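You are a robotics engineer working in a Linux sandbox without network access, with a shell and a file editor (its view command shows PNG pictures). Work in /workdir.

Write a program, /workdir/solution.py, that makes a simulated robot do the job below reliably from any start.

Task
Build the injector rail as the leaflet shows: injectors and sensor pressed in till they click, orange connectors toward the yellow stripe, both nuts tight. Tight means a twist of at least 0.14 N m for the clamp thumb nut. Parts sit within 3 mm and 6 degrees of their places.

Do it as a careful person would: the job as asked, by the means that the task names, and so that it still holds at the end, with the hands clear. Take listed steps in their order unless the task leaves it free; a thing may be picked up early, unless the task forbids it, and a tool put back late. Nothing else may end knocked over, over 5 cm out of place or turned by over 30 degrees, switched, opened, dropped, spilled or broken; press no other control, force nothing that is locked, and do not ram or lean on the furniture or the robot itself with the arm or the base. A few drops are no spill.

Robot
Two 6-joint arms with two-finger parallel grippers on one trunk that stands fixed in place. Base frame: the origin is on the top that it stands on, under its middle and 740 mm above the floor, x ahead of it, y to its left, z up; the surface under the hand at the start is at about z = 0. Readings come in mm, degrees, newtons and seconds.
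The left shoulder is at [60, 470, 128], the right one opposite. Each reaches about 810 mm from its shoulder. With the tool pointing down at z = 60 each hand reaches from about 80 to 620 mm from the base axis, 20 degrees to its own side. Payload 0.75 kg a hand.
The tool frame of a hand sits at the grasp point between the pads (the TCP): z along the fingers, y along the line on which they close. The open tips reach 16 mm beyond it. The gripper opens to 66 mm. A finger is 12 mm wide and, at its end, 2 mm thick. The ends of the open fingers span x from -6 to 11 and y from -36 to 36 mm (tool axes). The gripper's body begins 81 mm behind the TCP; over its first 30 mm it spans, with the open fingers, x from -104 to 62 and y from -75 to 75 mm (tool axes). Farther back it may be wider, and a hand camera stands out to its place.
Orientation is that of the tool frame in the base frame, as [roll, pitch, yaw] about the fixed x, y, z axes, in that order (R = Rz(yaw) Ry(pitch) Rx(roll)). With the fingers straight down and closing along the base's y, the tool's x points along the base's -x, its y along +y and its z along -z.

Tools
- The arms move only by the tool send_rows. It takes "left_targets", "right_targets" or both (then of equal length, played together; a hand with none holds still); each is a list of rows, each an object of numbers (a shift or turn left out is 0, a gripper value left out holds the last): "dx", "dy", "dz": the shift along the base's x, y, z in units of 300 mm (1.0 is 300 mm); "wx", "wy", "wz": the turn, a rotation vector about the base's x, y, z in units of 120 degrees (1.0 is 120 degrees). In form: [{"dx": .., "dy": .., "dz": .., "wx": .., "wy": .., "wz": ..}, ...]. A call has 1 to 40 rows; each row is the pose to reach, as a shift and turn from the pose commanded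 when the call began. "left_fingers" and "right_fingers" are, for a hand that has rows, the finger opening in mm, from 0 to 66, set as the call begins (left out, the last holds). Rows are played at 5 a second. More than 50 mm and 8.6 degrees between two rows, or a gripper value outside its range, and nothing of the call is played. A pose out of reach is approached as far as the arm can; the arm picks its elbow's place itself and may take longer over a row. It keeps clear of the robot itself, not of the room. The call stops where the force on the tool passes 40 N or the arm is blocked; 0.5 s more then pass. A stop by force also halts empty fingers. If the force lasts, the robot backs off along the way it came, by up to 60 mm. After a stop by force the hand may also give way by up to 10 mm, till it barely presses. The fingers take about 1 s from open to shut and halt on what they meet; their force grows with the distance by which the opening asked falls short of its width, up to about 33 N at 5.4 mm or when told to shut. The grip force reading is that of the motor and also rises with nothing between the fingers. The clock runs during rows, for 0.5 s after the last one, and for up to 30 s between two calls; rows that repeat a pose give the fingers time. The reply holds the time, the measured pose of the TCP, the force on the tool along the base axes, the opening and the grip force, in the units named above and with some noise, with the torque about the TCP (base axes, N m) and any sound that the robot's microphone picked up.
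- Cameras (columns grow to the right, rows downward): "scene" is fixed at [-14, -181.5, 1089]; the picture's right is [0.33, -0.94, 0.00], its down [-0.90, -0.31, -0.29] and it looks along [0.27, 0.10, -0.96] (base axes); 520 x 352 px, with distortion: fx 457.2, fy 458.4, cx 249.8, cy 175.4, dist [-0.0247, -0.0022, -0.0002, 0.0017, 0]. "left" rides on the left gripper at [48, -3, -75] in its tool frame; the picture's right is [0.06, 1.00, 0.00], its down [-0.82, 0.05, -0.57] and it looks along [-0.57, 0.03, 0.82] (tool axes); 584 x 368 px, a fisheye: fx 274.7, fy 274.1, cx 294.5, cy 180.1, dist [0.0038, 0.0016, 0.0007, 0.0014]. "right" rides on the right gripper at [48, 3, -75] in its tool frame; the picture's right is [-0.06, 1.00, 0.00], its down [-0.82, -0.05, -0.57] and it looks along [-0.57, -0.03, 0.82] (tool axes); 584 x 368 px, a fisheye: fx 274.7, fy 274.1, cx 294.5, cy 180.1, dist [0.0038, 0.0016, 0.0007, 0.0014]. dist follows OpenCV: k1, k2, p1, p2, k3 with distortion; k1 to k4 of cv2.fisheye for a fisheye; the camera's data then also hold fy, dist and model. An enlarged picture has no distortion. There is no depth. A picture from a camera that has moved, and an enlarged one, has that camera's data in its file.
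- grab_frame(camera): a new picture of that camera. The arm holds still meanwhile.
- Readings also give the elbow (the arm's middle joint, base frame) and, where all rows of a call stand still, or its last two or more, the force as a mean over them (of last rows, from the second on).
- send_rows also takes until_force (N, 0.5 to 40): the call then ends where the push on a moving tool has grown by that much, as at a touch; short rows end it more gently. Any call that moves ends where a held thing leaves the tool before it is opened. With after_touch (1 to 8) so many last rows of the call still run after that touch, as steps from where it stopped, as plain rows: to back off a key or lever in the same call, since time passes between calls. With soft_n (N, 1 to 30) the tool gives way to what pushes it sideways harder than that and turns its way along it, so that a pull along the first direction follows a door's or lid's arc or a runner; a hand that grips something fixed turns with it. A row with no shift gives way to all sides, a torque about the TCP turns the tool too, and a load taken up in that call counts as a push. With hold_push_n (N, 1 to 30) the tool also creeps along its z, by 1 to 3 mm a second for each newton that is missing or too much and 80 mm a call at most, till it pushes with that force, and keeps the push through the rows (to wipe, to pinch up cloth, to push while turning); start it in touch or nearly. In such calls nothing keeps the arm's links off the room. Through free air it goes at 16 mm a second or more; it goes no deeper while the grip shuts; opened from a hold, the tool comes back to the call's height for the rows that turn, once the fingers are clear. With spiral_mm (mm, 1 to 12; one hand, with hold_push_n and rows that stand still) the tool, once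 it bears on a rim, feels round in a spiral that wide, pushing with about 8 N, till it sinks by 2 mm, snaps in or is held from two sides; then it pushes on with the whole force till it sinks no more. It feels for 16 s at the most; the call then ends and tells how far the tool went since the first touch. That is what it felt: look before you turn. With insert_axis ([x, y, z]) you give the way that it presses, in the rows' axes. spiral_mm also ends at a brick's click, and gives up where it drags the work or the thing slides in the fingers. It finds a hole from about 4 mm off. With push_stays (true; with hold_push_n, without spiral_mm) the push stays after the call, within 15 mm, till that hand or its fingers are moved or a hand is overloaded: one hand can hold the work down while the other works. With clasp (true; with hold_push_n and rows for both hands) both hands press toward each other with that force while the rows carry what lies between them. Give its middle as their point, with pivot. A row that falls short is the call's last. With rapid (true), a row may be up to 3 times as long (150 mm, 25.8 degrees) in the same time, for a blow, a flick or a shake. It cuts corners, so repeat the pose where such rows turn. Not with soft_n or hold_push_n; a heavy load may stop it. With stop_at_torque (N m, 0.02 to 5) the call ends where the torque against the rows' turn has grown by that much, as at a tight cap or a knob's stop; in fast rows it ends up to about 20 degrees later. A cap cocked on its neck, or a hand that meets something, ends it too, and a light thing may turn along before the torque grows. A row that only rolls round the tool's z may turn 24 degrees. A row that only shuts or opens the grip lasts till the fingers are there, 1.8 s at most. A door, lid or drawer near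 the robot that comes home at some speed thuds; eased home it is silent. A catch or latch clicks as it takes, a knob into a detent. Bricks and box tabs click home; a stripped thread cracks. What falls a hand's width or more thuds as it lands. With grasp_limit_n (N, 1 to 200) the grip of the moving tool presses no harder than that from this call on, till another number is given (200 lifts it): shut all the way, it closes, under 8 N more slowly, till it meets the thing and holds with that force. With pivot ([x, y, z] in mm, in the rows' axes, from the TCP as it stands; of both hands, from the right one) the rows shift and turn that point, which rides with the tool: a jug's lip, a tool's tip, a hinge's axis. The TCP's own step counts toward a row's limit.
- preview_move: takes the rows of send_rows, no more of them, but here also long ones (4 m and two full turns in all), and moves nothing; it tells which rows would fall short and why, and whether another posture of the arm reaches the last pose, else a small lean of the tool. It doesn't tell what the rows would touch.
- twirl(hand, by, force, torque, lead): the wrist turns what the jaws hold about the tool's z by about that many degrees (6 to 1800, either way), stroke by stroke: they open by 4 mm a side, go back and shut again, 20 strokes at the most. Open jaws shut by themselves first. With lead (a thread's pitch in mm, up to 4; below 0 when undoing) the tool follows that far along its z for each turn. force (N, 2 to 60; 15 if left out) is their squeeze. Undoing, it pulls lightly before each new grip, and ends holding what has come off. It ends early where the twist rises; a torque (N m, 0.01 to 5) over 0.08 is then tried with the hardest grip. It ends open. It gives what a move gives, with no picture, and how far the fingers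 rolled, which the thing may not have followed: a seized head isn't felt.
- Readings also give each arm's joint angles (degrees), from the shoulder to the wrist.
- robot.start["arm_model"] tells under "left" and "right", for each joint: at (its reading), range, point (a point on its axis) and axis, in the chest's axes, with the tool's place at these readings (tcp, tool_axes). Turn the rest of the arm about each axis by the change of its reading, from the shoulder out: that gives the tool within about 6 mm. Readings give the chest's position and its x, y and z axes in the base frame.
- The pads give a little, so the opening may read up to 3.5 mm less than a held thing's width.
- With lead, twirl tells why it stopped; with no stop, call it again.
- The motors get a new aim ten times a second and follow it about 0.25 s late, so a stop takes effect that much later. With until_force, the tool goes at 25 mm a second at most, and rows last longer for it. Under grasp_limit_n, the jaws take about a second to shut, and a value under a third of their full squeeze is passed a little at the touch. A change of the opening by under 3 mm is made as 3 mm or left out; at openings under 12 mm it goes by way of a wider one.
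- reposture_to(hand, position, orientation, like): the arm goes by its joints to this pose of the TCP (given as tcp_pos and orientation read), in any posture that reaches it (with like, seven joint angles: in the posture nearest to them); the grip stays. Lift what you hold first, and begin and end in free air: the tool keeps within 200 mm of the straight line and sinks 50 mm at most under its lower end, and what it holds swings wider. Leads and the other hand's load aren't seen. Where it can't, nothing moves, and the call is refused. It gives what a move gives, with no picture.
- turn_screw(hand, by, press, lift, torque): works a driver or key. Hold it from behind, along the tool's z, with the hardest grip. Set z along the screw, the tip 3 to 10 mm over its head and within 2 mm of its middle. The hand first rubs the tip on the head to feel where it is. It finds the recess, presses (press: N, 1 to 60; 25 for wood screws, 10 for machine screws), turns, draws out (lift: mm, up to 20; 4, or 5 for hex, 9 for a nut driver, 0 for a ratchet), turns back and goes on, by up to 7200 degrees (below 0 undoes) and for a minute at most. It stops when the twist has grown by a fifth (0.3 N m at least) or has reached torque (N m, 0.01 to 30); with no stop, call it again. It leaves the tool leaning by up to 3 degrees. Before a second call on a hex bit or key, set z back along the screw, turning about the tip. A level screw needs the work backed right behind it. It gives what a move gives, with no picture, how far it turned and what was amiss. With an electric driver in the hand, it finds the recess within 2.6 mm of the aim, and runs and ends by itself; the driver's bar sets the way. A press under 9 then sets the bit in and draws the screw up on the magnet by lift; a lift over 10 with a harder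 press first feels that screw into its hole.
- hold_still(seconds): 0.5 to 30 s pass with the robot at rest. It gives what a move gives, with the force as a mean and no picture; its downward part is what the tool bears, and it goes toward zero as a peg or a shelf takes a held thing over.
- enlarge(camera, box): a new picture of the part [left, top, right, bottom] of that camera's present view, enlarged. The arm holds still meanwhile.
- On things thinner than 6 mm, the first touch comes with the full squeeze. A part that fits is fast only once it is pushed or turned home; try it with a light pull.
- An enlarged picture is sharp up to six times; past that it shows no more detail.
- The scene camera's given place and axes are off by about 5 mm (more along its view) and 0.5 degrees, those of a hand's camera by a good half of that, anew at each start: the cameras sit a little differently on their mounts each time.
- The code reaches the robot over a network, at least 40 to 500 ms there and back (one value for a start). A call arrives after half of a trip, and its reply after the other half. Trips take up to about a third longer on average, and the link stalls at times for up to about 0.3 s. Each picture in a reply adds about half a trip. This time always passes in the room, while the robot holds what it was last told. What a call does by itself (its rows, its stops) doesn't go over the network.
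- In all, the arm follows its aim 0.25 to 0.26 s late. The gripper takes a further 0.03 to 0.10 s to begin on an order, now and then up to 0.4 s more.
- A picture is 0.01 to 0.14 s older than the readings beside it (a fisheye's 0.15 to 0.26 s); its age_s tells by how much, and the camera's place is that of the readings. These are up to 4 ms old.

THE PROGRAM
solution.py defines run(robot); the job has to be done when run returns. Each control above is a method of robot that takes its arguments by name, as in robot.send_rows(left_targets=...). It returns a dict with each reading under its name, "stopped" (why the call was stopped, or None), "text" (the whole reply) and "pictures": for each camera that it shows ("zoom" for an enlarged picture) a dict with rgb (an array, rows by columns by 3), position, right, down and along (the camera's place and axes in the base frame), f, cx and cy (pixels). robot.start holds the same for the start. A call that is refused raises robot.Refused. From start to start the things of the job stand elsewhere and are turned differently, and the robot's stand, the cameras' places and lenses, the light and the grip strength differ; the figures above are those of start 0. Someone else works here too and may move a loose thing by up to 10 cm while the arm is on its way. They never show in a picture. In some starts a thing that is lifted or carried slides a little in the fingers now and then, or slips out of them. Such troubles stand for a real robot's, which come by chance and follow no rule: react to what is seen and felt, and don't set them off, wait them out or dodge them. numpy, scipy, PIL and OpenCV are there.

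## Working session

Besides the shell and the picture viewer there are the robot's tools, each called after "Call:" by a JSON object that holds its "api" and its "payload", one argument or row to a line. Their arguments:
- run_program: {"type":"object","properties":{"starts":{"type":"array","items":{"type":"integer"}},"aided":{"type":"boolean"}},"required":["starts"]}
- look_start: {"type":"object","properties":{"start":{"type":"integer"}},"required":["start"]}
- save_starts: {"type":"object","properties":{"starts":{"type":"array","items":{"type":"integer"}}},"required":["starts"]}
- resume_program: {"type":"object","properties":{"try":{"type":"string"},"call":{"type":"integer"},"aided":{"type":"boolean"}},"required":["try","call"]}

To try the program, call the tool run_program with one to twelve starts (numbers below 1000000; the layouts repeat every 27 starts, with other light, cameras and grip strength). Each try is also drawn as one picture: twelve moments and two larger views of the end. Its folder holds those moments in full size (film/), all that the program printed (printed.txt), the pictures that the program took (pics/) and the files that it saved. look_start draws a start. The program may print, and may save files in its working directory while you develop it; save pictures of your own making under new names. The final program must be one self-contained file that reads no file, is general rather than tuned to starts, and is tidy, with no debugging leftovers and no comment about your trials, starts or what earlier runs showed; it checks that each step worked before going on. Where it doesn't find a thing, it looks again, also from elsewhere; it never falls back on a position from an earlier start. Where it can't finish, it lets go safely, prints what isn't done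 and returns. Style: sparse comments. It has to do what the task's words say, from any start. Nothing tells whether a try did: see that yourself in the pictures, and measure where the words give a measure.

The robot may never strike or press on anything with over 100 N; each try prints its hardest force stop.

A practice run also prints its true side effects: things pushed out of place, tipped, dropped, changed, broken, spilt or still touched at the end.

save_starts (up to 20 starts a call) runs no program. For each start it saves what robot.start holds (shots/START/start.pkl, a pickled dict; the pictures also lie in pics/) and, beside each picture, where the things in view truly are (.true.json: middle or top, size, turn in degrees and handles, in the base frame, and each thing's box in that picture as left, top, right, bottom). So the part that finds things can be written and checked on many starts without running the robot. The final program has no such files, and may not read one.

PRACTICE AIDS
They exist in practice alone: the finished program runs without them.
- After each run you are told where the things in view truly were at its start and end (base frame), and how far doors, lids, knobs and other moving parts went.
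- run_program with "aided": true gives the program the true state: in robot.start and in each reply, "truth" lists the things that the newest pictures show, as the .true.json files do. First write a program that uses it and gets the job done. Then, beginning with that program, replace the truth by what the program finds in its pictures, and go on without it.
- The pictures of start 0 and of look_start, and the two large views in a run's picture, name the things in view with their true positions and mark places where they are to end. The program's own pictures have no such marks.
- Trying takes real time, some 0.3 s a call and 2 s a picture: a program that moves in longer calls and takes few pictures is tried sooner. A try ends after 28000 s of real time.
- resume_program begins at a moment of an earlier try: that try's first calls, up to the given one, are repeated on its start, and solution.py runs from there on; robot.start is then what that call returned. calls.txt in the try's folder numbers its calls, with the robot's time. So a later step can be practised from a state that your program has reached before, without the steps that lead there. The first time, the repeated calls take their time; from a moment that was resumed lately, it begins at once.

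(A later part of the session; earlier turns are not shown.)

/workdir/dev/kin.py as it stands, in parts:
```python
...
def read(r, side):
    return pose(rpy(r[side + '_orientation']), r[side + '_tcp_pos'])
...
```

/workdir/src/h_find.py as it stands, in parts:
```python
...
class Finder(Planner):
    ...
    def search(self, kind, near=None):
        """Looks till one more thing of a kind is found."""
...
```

```bash
cd /workdir; cp -r src src_057; cat dev/x12.py; cat src/e_zcalib.py; tail -50 runs/062*/out.txt | head -80
```

```text
def run(robot):
    J = resumed(robot, '/workdir/runs/057_start23/step03.pkl')
    arm = J.arms[0]; arm.recall(); arm.held = None
    def see(tag):
        r = robot.grab_frame(camera=arm.side)
        log(tag, arm.tool[:3, 3], arm.force, arm.opening, arm.heard, [(t['centre'], t['yaw'], t.get('tilt')) for t in r['truth'] if t['name'] in ('injector seal', 'injector rail body')])
    see('begin')
    J.find_rail()
    for x in (60, -20):
        thing = Thing('seal', np.eye(4)); seat = shift(x, 0, SEAT['seal']); J.put(thing, seat)
        J.fitted.pop(('seal', x), None); J.reshape(); J.things.append(thing)
        for other in J.of('seal'):
            if other is not thing: J.things.remove(other)
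        try:
            arm, G = J.overhand(thing, [thing.T], 14, 13)
        except Trouble as e:
            log(e); continue
        found, rail = J.examine(arm, thing, cocked(seat), (1.5, 1.5, 1.2, 10, 10, .1), 2.5, first=True)
        T = rail @ seat @ G @ shift(-PAD, 0, 0)
        arm.line(T, 5); arm.settle(T, across=.5); see('above')
        dump('above', arm.look(thing.middle, 70))
        log(arm.touch(hand_points(arm.opening))); see('touched')
        for f in (4, 8, 14, 20, 26, 32, 38):
            with suppress(Stopped): arm.push(f)
            see('push %d' % f)
        dump('pushed', arm.look(thing.middle, 70))
        arm.push(0); arm.line(shift(0, 0, 25) @ T); see('off'); dump('off', arm.look(thing.middle, 70))
    leaflet = J.of('leaflet')[0]; p = apply(leaflet.T @ FACE, (0, 148, 0))
    arm = J.nearest_arm(p)
    for d in (330, 380, 430):
        for pitch in (-30, -15, 0):
            T = arm.view(p, d, downward(heading(leaflet.T[:3, 1]), pitch - 10), 15)
            if arm.reaches(T) and J.room(arm, arm.solve(T)) > 24:
                J.go(arm, T); dump('leaflet', arm.look()); dump('leaflet', arm.look(p, 430)); return
# ---------------------------------------------------------------- calibration


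class Calibration:
    """A Kalman filter over both arms' errors and the rail's place (x, y, z, turn)."""

    def __init__(self, arms, rail):
        self.arms, self.rail = arms, rail
        spread = [1.2, .6, .6, 3, 2.5, 3, 2, 2, 1.5, 2.5, 2.5, 3.5, .3, .3, .3]
        self.x, self.P = np.zeros(34), np.diag(np.r_[spread, spread, 1, 1, 1, 1]) ** 2
        self.place_rail(rail.T)

    def place_rail(self, T, spread=(12, 12, .3, 2)):
        self.x[30:] = T[0, 3], T[1, 3], 0, heading(T[:3, 0])
        self.P[30:], self.P[:, 30:] = 0, 0
        self.P[30:, 30:] = np.diag(spread) ** 2
        self.publish()

    def publish(self):
        self.arms[0].error, self.arms[1].error = self.x[:15], self.x[15:30]
        self.rail.T = pose(turn(Z * self.x[33]), self.x[30:33])

    def linearised(self, arm, picture, T, centre, own_fingers=False):
        """How far T, as seen in the picture, is from what the state foretells, and how that changes with the state."""
        seen, first = inv(picture.pose) @ T, 15 * self.arms.index(arm)

        def miss(x):
            tool = arm.tool_at(picture.q, x[first:first + 15])
            foretold = tool if own_fingers else pose(turn(Z * x[33]), x[30:33])
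            return difference(tool @ arm.mount(x[first:first + 15]) @ seen, foretold, centre)

        now = miss(self.x)
        return now, np.array([(miss(self.x + .01 * e) - now) * 100 for e in np.eye(34)]).T

    def update(self, arm, picture, fit, own_fingers=False):
        miss, J = self.linearised(arm, picture, fit.T, fit.centre, own_fingers)
        noise = 4 * inv(fit.info + 1e-4 * np.eye(6)) + np.diag([.25, .25, .3, .12, .12, .12]) ** 2
        S = J @ self.P @ J.T + noise
        if miss @ inv(S) @ miss > 60:
            return False
        K = self.P @ J.T @ inv(S)
        self.x, self.P = self.x - K @ miss, self.P - K @ J @ self.P
        self.publish()
        return True

    def follow(self, arm, picture, fit, play=1.):
        """Learns from a sight of the rail, which may have slid a little, or else have been moved."""
        self.P[30:, 30:] += np.diag([.7, .7, 0, .3]) ** 2 * play
        if not self.update(arm, picture, fit):
            log('  RAIL MOVED') #dev
            self.place_rail(fit.T)
            self.update(arm, picture, fit)


begin [175.45  25.07  78.59] [ 1.1 -3.  -0.2] 26.1  [([207.0, 55.0, 45.0], -141.0, 0), ([-2008.0, -306.0, -731.0], 70.0, 90), ([232.0, 75.0, 35.0], 48.0, 0), ([170.0, 25.0, 37.0], -48.0, 16), ([263.0, 100.0, 35.0], 4.0, 0)]
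  #1 whole rail 0.83 327 [-0.03  1.46  0.03 -0.25  0.62  0.06] yellow 1.0 lit 0.9 red 1.0 lit green 0.7 green 0.4
  #2 rail 0.65 188 [ 0.29 -0.94  1.07 -0.03  0.1  -0.06] yellow 1.0 lit 0.4 red 1.0 lit green 0.4 green 0.0
  #3 set seal 1.00 147 [ 1.42 -0.95  0.62  6.68 15.07 -0.02] green 1.0 lit green 1.0
above [167.38  21.08  59.14] [ 1.3 -6.8  0.5] 12.6  [([207.0, 55.0, 45.0], -141.0, 0), ([-2008.0, -306.0, -731.0], 70.0, 90), ([232.0, 75.0, 35.0], 48.0, 0), ([169.0, 25.0, 35.0], -46.0, 0), ([263.0, 100.0, 35.0], 4.0, 0)]
      touch 0.70 39.56 0.28 [-1.2  1.7  5.2]
      touch 1.05 38.17 0.46 [-1.3  3.4  5.4]
      touch 1.40 37.64 0.74 [-0.9  3.7  6.7]
39.01712224577997
touched [167.87  20.5   55.28] [-1.9  2.4 -0.3] 12.8  [([207.0, 55.0, 45.0], -141.0, 0), ([-2008.0, -306.0, -731.0], 70.0, 90), ([232.0, 75.0, 35.0], 48.0, 0), ([170.0, 25.0, 34.0], -47.0, 0), ([263.0, 100.0, 35.0], 4.0, 0)]
push 4 [167.97  20.2   55.49] [ 0.9 -6.3  3. ] 12.6  [([207.0, 55.0, 45.0], -141.0, 0), ([-2008.0, -306.0, -731.0], 70.0, 90), ([232.0, 75.0, 35.0], 48.0, 0), ([170.0, 25.0, 34.0], -47.0, 0), ([263.0, 100.0, 35.0], 4.0, 0)]
push 8 [167.87  20.51  55.49] [ 0.6 -3.8  3.8] 12.8  [([207.0, 55.0, 45.0], -141.0, 0), ([-2008.0, -306.0, -731.0], 70.0, 90), ([232.0, 75.0, 35.0], 48.0, 0), ([170.0, 25.0, 34.0], -46.0, 0), ([263.0, 100.0, 35.0], 4.0, 0)]
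push 14 [168.28  21.42  53.89] [-1.   0.7  6.7] 12.6  [([207.0, 55.0, 45.0], -141.0, 0), ([-2008.0, -306.0, -731.0], 70.0, 90), ([232.0, 75.0, 35.0], 48.0, 0), ([170.0, 25.0, 33.0], -47.0, 1), ([263.0, 100.0, 35.0], 4.0, 0)]
push 20 [168.58  21.83  52.58] [ 0.1 -3.9 14.5] 12.8  [([207.0, 55.0, 45.0], -141.0, 0), ([-2008.0, -306.0, -731.0], 70.0, 90), ([232.0, 75.0, 35.0], 48.0, 0), ([170.0, 25.0, 32.0], -46.0, 0), ([263.0, 100.0, 35.0], 4.0, 0)]
push 26 [168.48  21.83  52.48] [ 0.  -2.4 17.6] 12.8  [([207.0, 55.0, 45.0], -141.0, 0), ([-2008.0, -306.0, -731.0], 70.0, 90), ([232.0, 75.0, 35.0], 48.0, 0), ([170.0, 25.0, 32.0], -46.0, 0), ([263.0, 100.0, 35.0], 4.0, 0)]
push 32 [167.97  22.04  51.87] [ 0.4 -3.5 25.5] 12.9  [([207.0, 55.0, 45.0], -141.0, 0), ([-2008.0, -306.0, -731.0], 70.0, 90), ([232.0, 75.0, 35.0], 48.0, 0), ([170.0, 25.0, 32.0], -47.0, 0), ([263.0, 100.0, 35.0], 4.0, 0)]
push 38 [167.87  22.04  51.77] [-0.3 -1.4 28.8] 12.9  [([207.0, 55.0, 45.0], -141.0, 0), ([-2008.0, -306.0, -731.0], 70.0, 90), ([232.0, 75.0, 35.0], 48.0, 0), ([170.0, 25.0, 32.0], -47.0, 0), ([263.0, 100.0, 35.0], 4.0, 0)]
off [166.32  20.54  86.08] [ 1.8 -8.4  1.2] 12.6  [([207.0, 55.0, 45.0], -141.0, 0), ([-2008.0, -306.0, -731.0], 70.0, 90), ([232.0, 75.0, 35.0], 48.0, 0), ([170.0, 25.0, 35.0], -47.0, 0), ([262.0, 101.0, 35.0], 12.0, 0)]
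  #7 rail 0.67 246 [-0.03  0.97  0.31  0.07  0.19  0.04] yellow 1.0 lit 0.6 red 1.0 lit green 0.1 green 0.0
  #8 set seal 1.00 131 [ 0.57 -0.35 -1.72 -0.73  1.81 -0.  ] green 1.0 lit green 1.0
above [234.88  74.36  59.9 ] [ 0.9 -1.7 -0.7] 12.6  [([207.0, 55.0, 45.0], -141.0, 0), ([-2008.0, -306.0, -731.0], 70.0, 90), ([232.0, 75.0, 35.0], 48.0, 0), ([170.0, 25.0, 35.0], -47.0, 0), ([262.0, 101.0, 35.0], 12.0, 0)]
      touch 0.70 40.53 0.25 [-0.4  0.7  3. ]
      touch 1.05 38.58 0.35 [-2.   2.4  3.9]
      touch 1.40 36.85 0.47 [-1.4  4.  11.8]
      touch 1.75 36.14 0.72 [-1.8  0.8  9.2]
38.88075988243364
touched [235.36  72.89  54.95] [-2.2  2.6  0. ] 12.8  [([207.0, 55.0, 45.0], -141.0, 0), ([-2008.0, -306.0, -731.0], 70.0, 90), ([232.0, 76.0, 34.0], 49.0, 0), ([170.0, 25.0, 35.0], -47.0, 0), ([262.0, 101.0, 35.0], 12.0, 0)]
push 4 [235.45  72.58  55.45] [ 0.7 -1.5  2.1] 12.8  [([207.0, 55.0, 45.0], -141.0, 0), ([-2008.0, -306.0, -731.0], 70.0, 90), ([232.0, 76.0, 34.0], 49.0, 0), ([170.0, 25.0, 35.0], -47.0, 0), ([262.0, 101.0, 35.0], 12.0, 0)]
push 8 [235.75  73.28  55.45] [-0.1  1.8  1.2] 12.8  [([207.0, 55.0, 45.0], -141.0, 0), ([-2008.0, -306.0, -731.0], 70.0, 90), ([232.0, 76.0, 34.0], 49.0, 0), ([170.0, 25.0, 35.0], -47.0, 0), ([262.0, 101.0, 35.0], 12.0, 0)]
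push 14 [235.05  74.5   54.04] [-0.3 -0.7  7.3] 12.6  [([207.0, 55.0, 45.0], -141.0, 0), ([-2008.0, -306.0, -731.0], 70.0, 90), ([232.0, 76.0, 34.0], 49.0, 0), ([170.0, 25.0, 35.0], -47.0, 0), ([262.0, 101.0, 35.0], 12.0, 0)]
push 20 [234.55  75.62  52.03] [-0.8  3.2 10.6] 12.4  [([207.0, 55.0, 45.0], -141.0, 0), ([-2008.0, -306.0, -731.0], 70.0, 90), ([232.0, 76.0, 33.0], 49.0, 0), ([170.0, 25.0, 35.0], -47.0, 0), ([262.0, 101.0, 35.0], 12.0, 0)]
push 26 [233.95  76.33  51.42] [-0.2 -0.9 17.8] 12.4  [([207.0, 55.0, 45.0], -141.0, 0), ([-2008.0, -306.0, -731.0], 70.0, 90), ([232.0, 76.0, 32.0], 49.0, 0), ([170.0, 25.0, 35.0], -47.0, 0), ([262.0, 101.0, 35.0], 12.0, 0)]
push 32 [233.05  77.44  51.22] [ 0.5  0.3 24.8] 12.4  [([207.0, 55.0, 45.0], -141.0, 0), ([-2008.0, -306.0, -731.0], 70.0, 90), ([232.0, 76.0, 32.0], 48.0, 0), ([170.0, 25.0, 35.0], -47.0, 0), ([262.0, 101.0, 35.0], 12.0, 0)]
push 38 [233.57  78.44  50.82] [-0.7  2.7 27.7] 12.4  [([207.0, 55.0, 45.0], -141.0, 0), ([-2008.0, -306.0, -731.0], 70.0, 90), ([232.0, 76.0, 32.0], 47.0, 1), ([170.0, 25.0, 35.0], -47.0, 0), ([262.0, 101.0, 35.0], 12.0, 0)]
off [234.59  72.91  86.67] [ 1.7 -6.2  1.9] 12.6  [([207.0, 55.0, 45.0], -141.0, 0), ([-2008.0, -306.0, -731.0], 70.0, 90), ([232.0, 75.0, 35.0], 46.0, 0), ([170.0, 25.0, 35.0], -47.0, 0), ([262.0, 101.0, 35.0], 12.0, 0)]
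```

```bash
cd /workdir; grep -h "^SEAL\|IN DOUBT" runs/057_*/out.txt | cut -c1-150 | head -70
```

```text
SEAL [ 0.03  0.13 -1.17  0.07 -1.26  0.  ] ([150.0, -38.0, 35.0], -88.0, 0)
SEAL [ 0.19  0.06  2.57 -6.17  8.05 -0.03] ([149.0, -77.0, 37.0], 12.0, 19)
SEAL [ 0.46 -0.08 -1.23  0.86 -0.45 -0.  ] ([148.0, -118.0, 35.0], -64.0, 0)
SEAL [-0.3  -0.08 -0.83 -0.12 -1.36 -0.  ] ([147.0, -157.0, 35.0], 80.0, 0)
  SEAL IN DOUBT
SEAL [  0.53   0.07   1.44 -15.58 -19.08  -3.65] ([148.0, -118.0, 37.0], -63.0, 25)
SEAL [ 0.47  0.26 -0.57  4.47  7.47  0.07] ([148.0, -118.0, 35.0], 1.0, 0)
SEAL [0.01 0.48 0.01 1.49 0.01 0.  ] ([247.0, -191.0, 35.0], -3.0, 0)
SEAL [ 0.79 -0.09  0.48  0.95 13.79 -0.01] ([246.0, -150.0, 37.0], 84.0, 14)
SEAL [-0.58  0.44 -1.13 -0.41 -1.07  0.  ] ([245.0, -111.0, 35.0], 82.0, 0)
SEAL [-0.52  1.12 -0.78 -0.67  0.6  -0.  ] ([245.0, -151.0, 35.0], 24.0, 0)
SEAL [ 0.18  0.44 -0.79 -0.72  1.33 -0.  ] ([244.0, -71.0, 35.0], -99.0, 0)
SEAL [-0.15  0.36 -0.99  0.09  0.88 -0.  ] ([281.0, 11.0, 35.0], -27.0, 0)
SEAL [-0.02 -0.29  1.38  0.2   0.24  0.  ] ([281.0, -30.0, 35.0], -19.0, 0)
SEAL [ 0.3  -0.1  -0.96 -0.31  1.3  -0.  ] ([282.0, -70.0, 35.0], -100.0, 0)
SEAL [ 0.75 -0.18 -0.65 -1.21 -0.9  -0.  ] ([283.0, -111.0, 35.0], -26.0, 0)
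SEAL [ 0.    0.74 -1.42 -0.32  1.19 -0.  ] ([192.0, -125.0, 35.0], 11.0, 0)
SEAL [ 0.75  0.1  -0.59  1.9   0.62 -0.  ] ([151.0, -126.0, 35.0], -151.0, 0)
SEAL [ 0.41 -0.82 -1.23 -0.51  1.23 -0.  ] ([112.0, -127.0, 35.0], 158.0, 0)
SEAL [ -0.65   0.41   0.49  -6.8  -15.08  -0.01] ([72.0, -130.0, 37.0], -46.0, 16)
SEAL [ 0.19 -0.34 -1.27 -0.54  0.99 -0.  ] ([72.0, -129.0, 35.0], -30.0, 0)
SEAL [ 0.05 -0.34 -1.22 -0.18  1.16 -0.  ] ([298.0, -52.0, 35.0], -99.0, 0)
SEAL [-0.26  0.21 -1.03  1.22 -0.22  0.  ] ([296.0, -12.0, 35.0], -146.0, 0)
SEAL [ 0.51 -0.07 -0.87 -1.18 -0.04 -0.  ] ([296.0, 29.0, 35.0], -112.0, 0)
SEAL [ 0.34 -0.01  0.11 -6.62 -3.05 -0.68] ([294.0, 68.0, 35.0], 129.0, 0)
SEAL [ 0.96  0.16 -1.36  0.12  0.23  0.  ] ([263.0, 100.0, 35.0], 4.0, 0)
SEAL [ 0.13 -0.01 -1.49 -0.16  0.53 -0.  ] ([232.0, 75.0, 35.0], 48.0, 0)
SEAL [-0.41 -0.48 -1.15  0.32 -0.15 -0.  ] ([201.0, 50.0, 35.0], 1.0, 0)
SEAL [ -0.53   0.45   0.42 -14.74  -8.24   0.02] ([170.0, 25.0, 37.0], -48.0, 16)
SEAL [  0.21   0.74   0.24 -14.48  -7.55   0.01] ([170.0, 25.0, 37.0], -48.0, 16)
SEAL [ -0.     0.57   0.36 -14.66  -7.58   0.01] ([170.0, 25.0, 37.0], -48.0, 16)
SEAL [ -0.9    0.86   0.29 -14.73  -7.57  -0.  ] ([170.0, 25.0, 37.0], -48.0, 16)
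SEAL [  0.17   0.74   0.33 -14.79  -7.42   0.03] ([170.0, 25.0, 37.0], -48.0, 16)
SEAL [  0.87   1.92  -0.19 -14.47  -7.58   0.01] ([170.0, 25.0, 37.0], -48.0, 16)
SEAL [-0.6  -0.65 -1.46 -0.43 -1.26 -0.  ] ([303.0, 14.0, 35.0], -73.0, 0)
SEAL [-0.04  0.18 -0.85  0.11 -0.88  0.  ] ([303.0, -27.0, 35.0], -27.0, 0)
SEAL [ 0.37 -0.16 -1.07  0.88 -0.45  0.  ] ([302.0, -67.0, 35.0], 141.0, 0)
SEAL [ 0.79 -0.91 -1.09  0.6   0.51  0.  ] ([301.0, -108.0, 35.0], 156.0, 0)
  SEAL IN DOUBT
SEAL [ 0.3   0.11 -1.2  -0.16  0.9  -0.  ] ([302.0, -67.0, 35.0], 13.0, 0)
SEAL [ 0.28 -0.45 -1.38  0.69  0.84 -0.  ] ([378.0, -35.0, 35.0], -75.0, 0)
SEAL [ 1.28 -0.48 -1.14  1.19  0.   -0.  ] ([375.0, -76.0, 35.0], 62.0, 0)
SEAL [ 0.89  0.64 -0.88 -0.21  0.82 -0.  ] ([372.0, -116.0, 35.0], 18.0, 0)
SEAL [-0.14 -0.46 -1.04  0.64  0.51 -0.  ] ([368.0, -155.0, 35.0], 178.0, 0)
SEAL [-0.31 -0.29 -0.92 -0.09 -0.56  0.  ] ([191.0, 25.0, 35.0], 158.0, 0)
SEAL [ 0.13  0.95 -1.28 -0.37  0.56 -0.  ] ([228.0, 39.0, 35.0], -91.0, 0)
SEAL [-0.88  0.34 -1.09 -0.34 -0.62  0.  ] ([266.0, 51.0, 35.0], -94.0, 0)
SEAL [ 0.31  0.67 -1.43 -0.08  0.78 -0.  ] ([305.0, 64.0, 35.0], 120.0, 0)
SEAL [-0.05 -0.2  -1.27  0.6   0.63  0.  ] ([294.0, -54.0, 35.0], 9.0, 0)
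SEAL [ 0.78  0.28  0.68 -8.29 14.98  0.  ] ([256.0, -66.0, 37.0], 159.0, 17)
SEAL [-0.    0.29 -1.19  0.37  0.88 -0.  ] ([218.0, -76.0, 35.0], -43.0, 0)
SEAL [-0.47 -0.36 -0.82  0.09 -0.98 -0.  ] ([179.0, -87.0, 35.0], 144.0, 0)
SEAL [ 0.62 -0.36  0.43 -7.82 -3.63 -0.64] ([255.0, -66.0, 35.0], 157.0, 0)
SEAL [-0.25  0.73  1.66 -5.94 -7.26 -0.01] ([238.0, -280.0, 37.0], 153.0, 16)
SEAL [-0.26  0.04 -1.06  1.02  0.54  0.  ] ([247.0, -241.0, 35.0], -19.0, 0)
SEAL [-0.36  0.07 -1.2   0.19 -0.66  0.  ] ([256.0, -202.0, 35.0], -47.0, 0)
SEAL [-0.33  0.14 -1.2   0.5   0.99  0.  ] ([265.0, -163.0, 35.0], 156.0, 0)
  SEAL IN DOUBT
SEAL [-0.14 -1.05 -1.05  0.06 -0.73  0.  ] ([267.0, 117.0, 35.0], -170.0, 0)
SEAL [-0.38  0.17 -1.11 -0.72 -0.31 -0.  ] ([263.0, 78.0, 35.0], -141.0, 0)
SEAL [ 0.28 -1.   -1.5   0.48  0.49 -0.  ] ([258.0, 38.0, 35.0], -170.0, 0)
SEAL [ 0.07 -0.34 -1.27 -0.11 -1.32  0.  ] ([253.0, -2.0, 35.0], -62.0, 0)
```

```bash
cd /workdir; cat > dev/t28.py <<'E'
import glob, re, sys
for p in sorted(glob.glob('/workdir/runs/05[27]_*/out.txt')):
    L = open(p).read().split('\n'); step=''; rec=[]
    for l in L:
        if l.startswith('====='):
            if step in ('injector','sensor') and rec: print(p.split('/')[-2][4:], step[:3], ' '.join(rec))
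            step=l.split()[1]; rec=[]
        if step in ('injector','sensor'):
            m=re.search(r'firm (\S+) slid (\S+) \[(.*)\]', l)
            if m and float(m[2])>float(m[1])+.08:
                v=[float(x) for x in m[3].split()]; rec.append('SLID(%s>%s x%.1f z%.1f a%.0f)'%(m[1],m[2],v[0],v[2],v[4]))
            m=re.search(r' (dipped|down) \[(.*?)\]', l)
            if m:
                v=[float(x) for x in m[2].split()]; rec.append('%s(%.1f,%.1f)'%(m[1][:2],(v[0]**2+v[1]**2)**.5,v[2]))
            if 'TROUBLE' in l: rec.append('T:'+l[16:50])
E
python3 dev/t28.py | awk '{ if ($0 ~ /SLID|T:/ || NF>4) print; }'; python3 dev/t28.py | grep -o "do([0-9.]*,[-0-9.]*)" | tr -d 'do()' | tr ',' ' ' | sort -n | tail -12; echo;  python3 dev/t28.py | grep -o "do([0-9.]*,[-0-9.]*)" | tr -d 'do()' | tr ',' ' ' | sort -n -k2 | tail -12
```

```text
start1 inj SLID(0.65>0.74 x-0.4 z0.4 a-1) SLID(0.37>0.74 x-0.1 z0.2 a3) di(0.8,-5.4) do(0.5,-23.8)
start1 inj SLID(0.38>0.75 x-0.6 z1.1 a3) di(0.2,-6.4) do(1.0,-22.0)
start1 inj SLID(0.62>0.84 x-0.0 z2.1 a0) SLID(0.55>0.79 x-0.1 z0.4 a-2) di(0.3,-5.6) do(2.3,-21.6)
start1 inj SLID(0.81>0.98 x0.7 z-2.0 a1) di(0.1,-5.3) do(0.4,-23.2)
start1 sen SLID(0.39>0.86 x1.9 z1.9 a5) di(1.1,-7.0) do(0.9,-8.0)
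start10 inj di(1.6,-6.9) do(0.6,-23.6) T:'the injector is not where it was 
start11 inj SLID(0.65>0.75 x-0.3 z0.0 a1) di(1.1,-6.4) do(0.7,-25.0)
start11 inj SLID(0.65>0.79 x-1.5 z-0.9 a-0) SLID(0.50>0.78 x-0.1 z0.6 a1) di(1.2,-6.7) do(0.7,-25.0)
start11 sen di(1.4,-0.9) SLID(0.70>0.87 x0.1 z0.0 a-2) di(1.5,-5.8) do(1.2,-8.0)
start12 inj T:'the left arm was stopped: stopped
start12 inj T:'the left arm was stopped: stopped
start12 inj SLID(0.74>1.00 x-1.0 z2.1 a-0) T:'the left arm was stopped: stopped T:'the left arm was stopped: stopped T:'the left arm was stopped: stopped T:'the left arm was stopped: stopped T:'the left arm was stopped: stopped
start12 inj SLID(0.61>1.00 x-1.5 z1.5 a1) di(0.4,-6.1) do(1.4,-18.4)
start12 inj SLID(0.20>0.81 x-0.7 z6.6 a-1) SLID(0.43>0.84 x-1.0 z2.6 a1) SLID(0.81>0.93 x-0.5 z1.2 a-0) di(0.5,-6.4) do(0.3,-23.6) T:'the injector is not where it was 
start13 inj SLID(0.28>0.69 x-0.6 z0.5 a-1) T:'the left arm was stopped: stopped
start13 inj SLID(0.81>0.98 x-0.9 z-0.8 a-0) di(2.3,-7.9) do(2.4,-15.5)
start13 inj T:'the hand does not get to the inje
start13 inj T:'the hand does not get to the inje
start13 inj T:'the hand does not get to the inje
start13 inj T:'the hand does not get to the inje
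start13 inj T:'the hand does not get to the inje
start13 inj T:'the hand does not get to the inje
start13 inj T:'the hand does not get to the inje
start13 inj T:'the left arm was stopped: stopped
start2 inj SLID(0.73>0.82 x-0.8 z0.3 a0) di(1.8,-6.0) do(0.0,-23.6)
start2 inj SLID(0.48>0.57 x-2.4 z-1.2 a10) SLID(0.49>0.72 x0.9 z1.9 a-9) di(1.7,-6.0) do(0.0,-24.4)
start2 inj SLID(0.55>0.72 x-2.9 z-0.7 a9) di(1.2,-5.2) do(0.6,-22.9)
start26 inj SLID(0.69>0.87 x0.5 z-1.9 a0) di(0.8,-7.5) do(0.4,-23.0)
start26 inj T:'there is no way to carry the inje
start26 inj T:'there is no way to carry the inje
start26 inj T:'there is no way to carry the inje
start26 inj T:'there is no way to carry the inje
start26 inj T:'there is no way to carry the inje
start26 inj T:'there is no way to carry the inje
start26 inj T:'there is no way to carry the inje
start26 inj T:'there is no way to carry the inje
start3 sen di(0.8,-1.2) di(0.8,-6.7) do(1.0,-8.0)
start4 inj SLID(0.82>0.90 x-0.3 z1.1 a-0) di(1.0,-6.1) do(0.6,-25.4)
start4 inj T:'there is no way to carry the inje
start4 inj T:'there is no way to carry the inje
start4 inj T:'there is no way to carry the inje
start4 inj T:'there is no way to carry the inje
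start4 inj T:'there is no way to carry the inje
start4 inj T:'there is no way to carry the inje
start4 inj T:'there is no way to carry the inje
start4 inj T:'there is no way to carry the inje
start8 inj T:'there is no way to carry the inje
start8 inj T:'there is no way to carry the inje
start8 inj T:'there is no way to carry the inje
start8 inj T:'there is no way to carry the inje
start8 inj T:'there is no way to carry the inje
start8 inj T:'there is no way to carry the inje
start8 inj T:'there is no way to carry the inje
start8 inj T:'there is no way to carry the inje
start9 inj SLID(0.73>0.85 x-0.8 z0.5 a-1) di(0.3,-7.7) do(0.9,-21.0)
start9 inj SLID(0.70>0.87 x0.6 z-2.1 a1) SLID(0.38>0.74 x-0.5 z0.9 a3) di(1.6,-6.3) do(0.0,-23.0)
start12 inj SLID(0.62>0.98 x0.3 z-0.3 a1) di(1.0,-5.7) do(0.8,-22.6)
start12 inj T:'the left arm was stopped: stopped
start12 inj SLID(0.84>0.94 x0.9 z-1.6 a1) SLID(0.37>0.77 x-4.2 z2.4 a11) di(1.3,-5.7) do(6.8,-13.5) T:'the injector is not where it was 
start12 inj T:'the seal does not sit in its port
start12 inj SLID(0.44>0.88 x-1.8 z1.0 a2) di(1.2,-6.0) do(0.5,-22.7)
start12 sen di(4.7,1.2) SLID(0.38>0.92 x0.2 z-0.7 a-8) di(1.5,-6.2) do(0.7,-8.2)
start14 inj SLID(0.91>1.00 x0.7 z-1.1 a0) di(1.2,-5.9) do(0.2,-25.1)
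start16 inj SLID(0.85>0.98 x-0.7 z1.2 a-0) di(0.9,-5.3) do(0.4,-22.5)
start16 inj SLID(0.82>0.92 x1.0 z-0.8 a0) di(1.2,-7.3) do(0.8,-23.8)
start16 sen di(1.9,-2.4) SLID(0.74>0.91 x-0.0 z-0.3 a-2) di(1.4,-6.0) do(0.4,-7.7)
start18 inj SLID(0.43>1.00 x-3.7 z-0.5 a1) di(2.0,-6.7) do(0.8,-24.6)
start25 inj T:'the seal is not where it was put'
start25 inj SLID(0.77>0.86 x0.4 z0.3 a1) di(1.4,-3.6) di(1.5,-3.1) di(1.1,-8.0) do(0.4,-23.5)
start25 sen SLID(0.70>0.83 x0.8 z-1.6 a1) di(1.5,-6.2) do(0.5,-7.9)
start26 inj SLID(0.82>0.95 x-0.1 z0.1 a-1) di(0.9,-8.0) do(2.5,-14.5)
start26 inj T:'the injector sits badly in the fi
start26 inj SLID(0.76>0.89 x-0.2 z1.3 a0) di(0.7,-6.0) do(3.0,-15.4)
start26 inj T:'the left arm was stopped: stopped
start4 sen di(0.4,-2.4) di(0.1,-5.8) do(0.3,-6.7)
start5 inj SLID(0.81>0.94 x-0.3 z0.5 a0) di(0.5,-6.1) do(1.1,-20.0)
start5 sen SLID(0.42>0.82 x-0.7 z3.0 a5) di(0.7,-5.2) do(0.3,-7.6)
start6 inj T:'the seal is not where it was put'
1.5 -23.5
1.6 -7.0
1.7 -14.8
1.7 -20.4
2.0 -12.0
2.1 -20.8
2.3 -21.6
2.4 -15.5
2.5 -14.5
2.6 -21.8
3.0 -15.4
6.8 -13.5

1.0 -8.0
1.0 -8.0
1.2 -8.0
0.5 -7.9
0.4 -7.7
1.4 -7.7
0.3 -7.6
0.7 -7.6
0.9 -7.4
1.6 -7.0
0.9 -6.8
0.3 -6.7
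```

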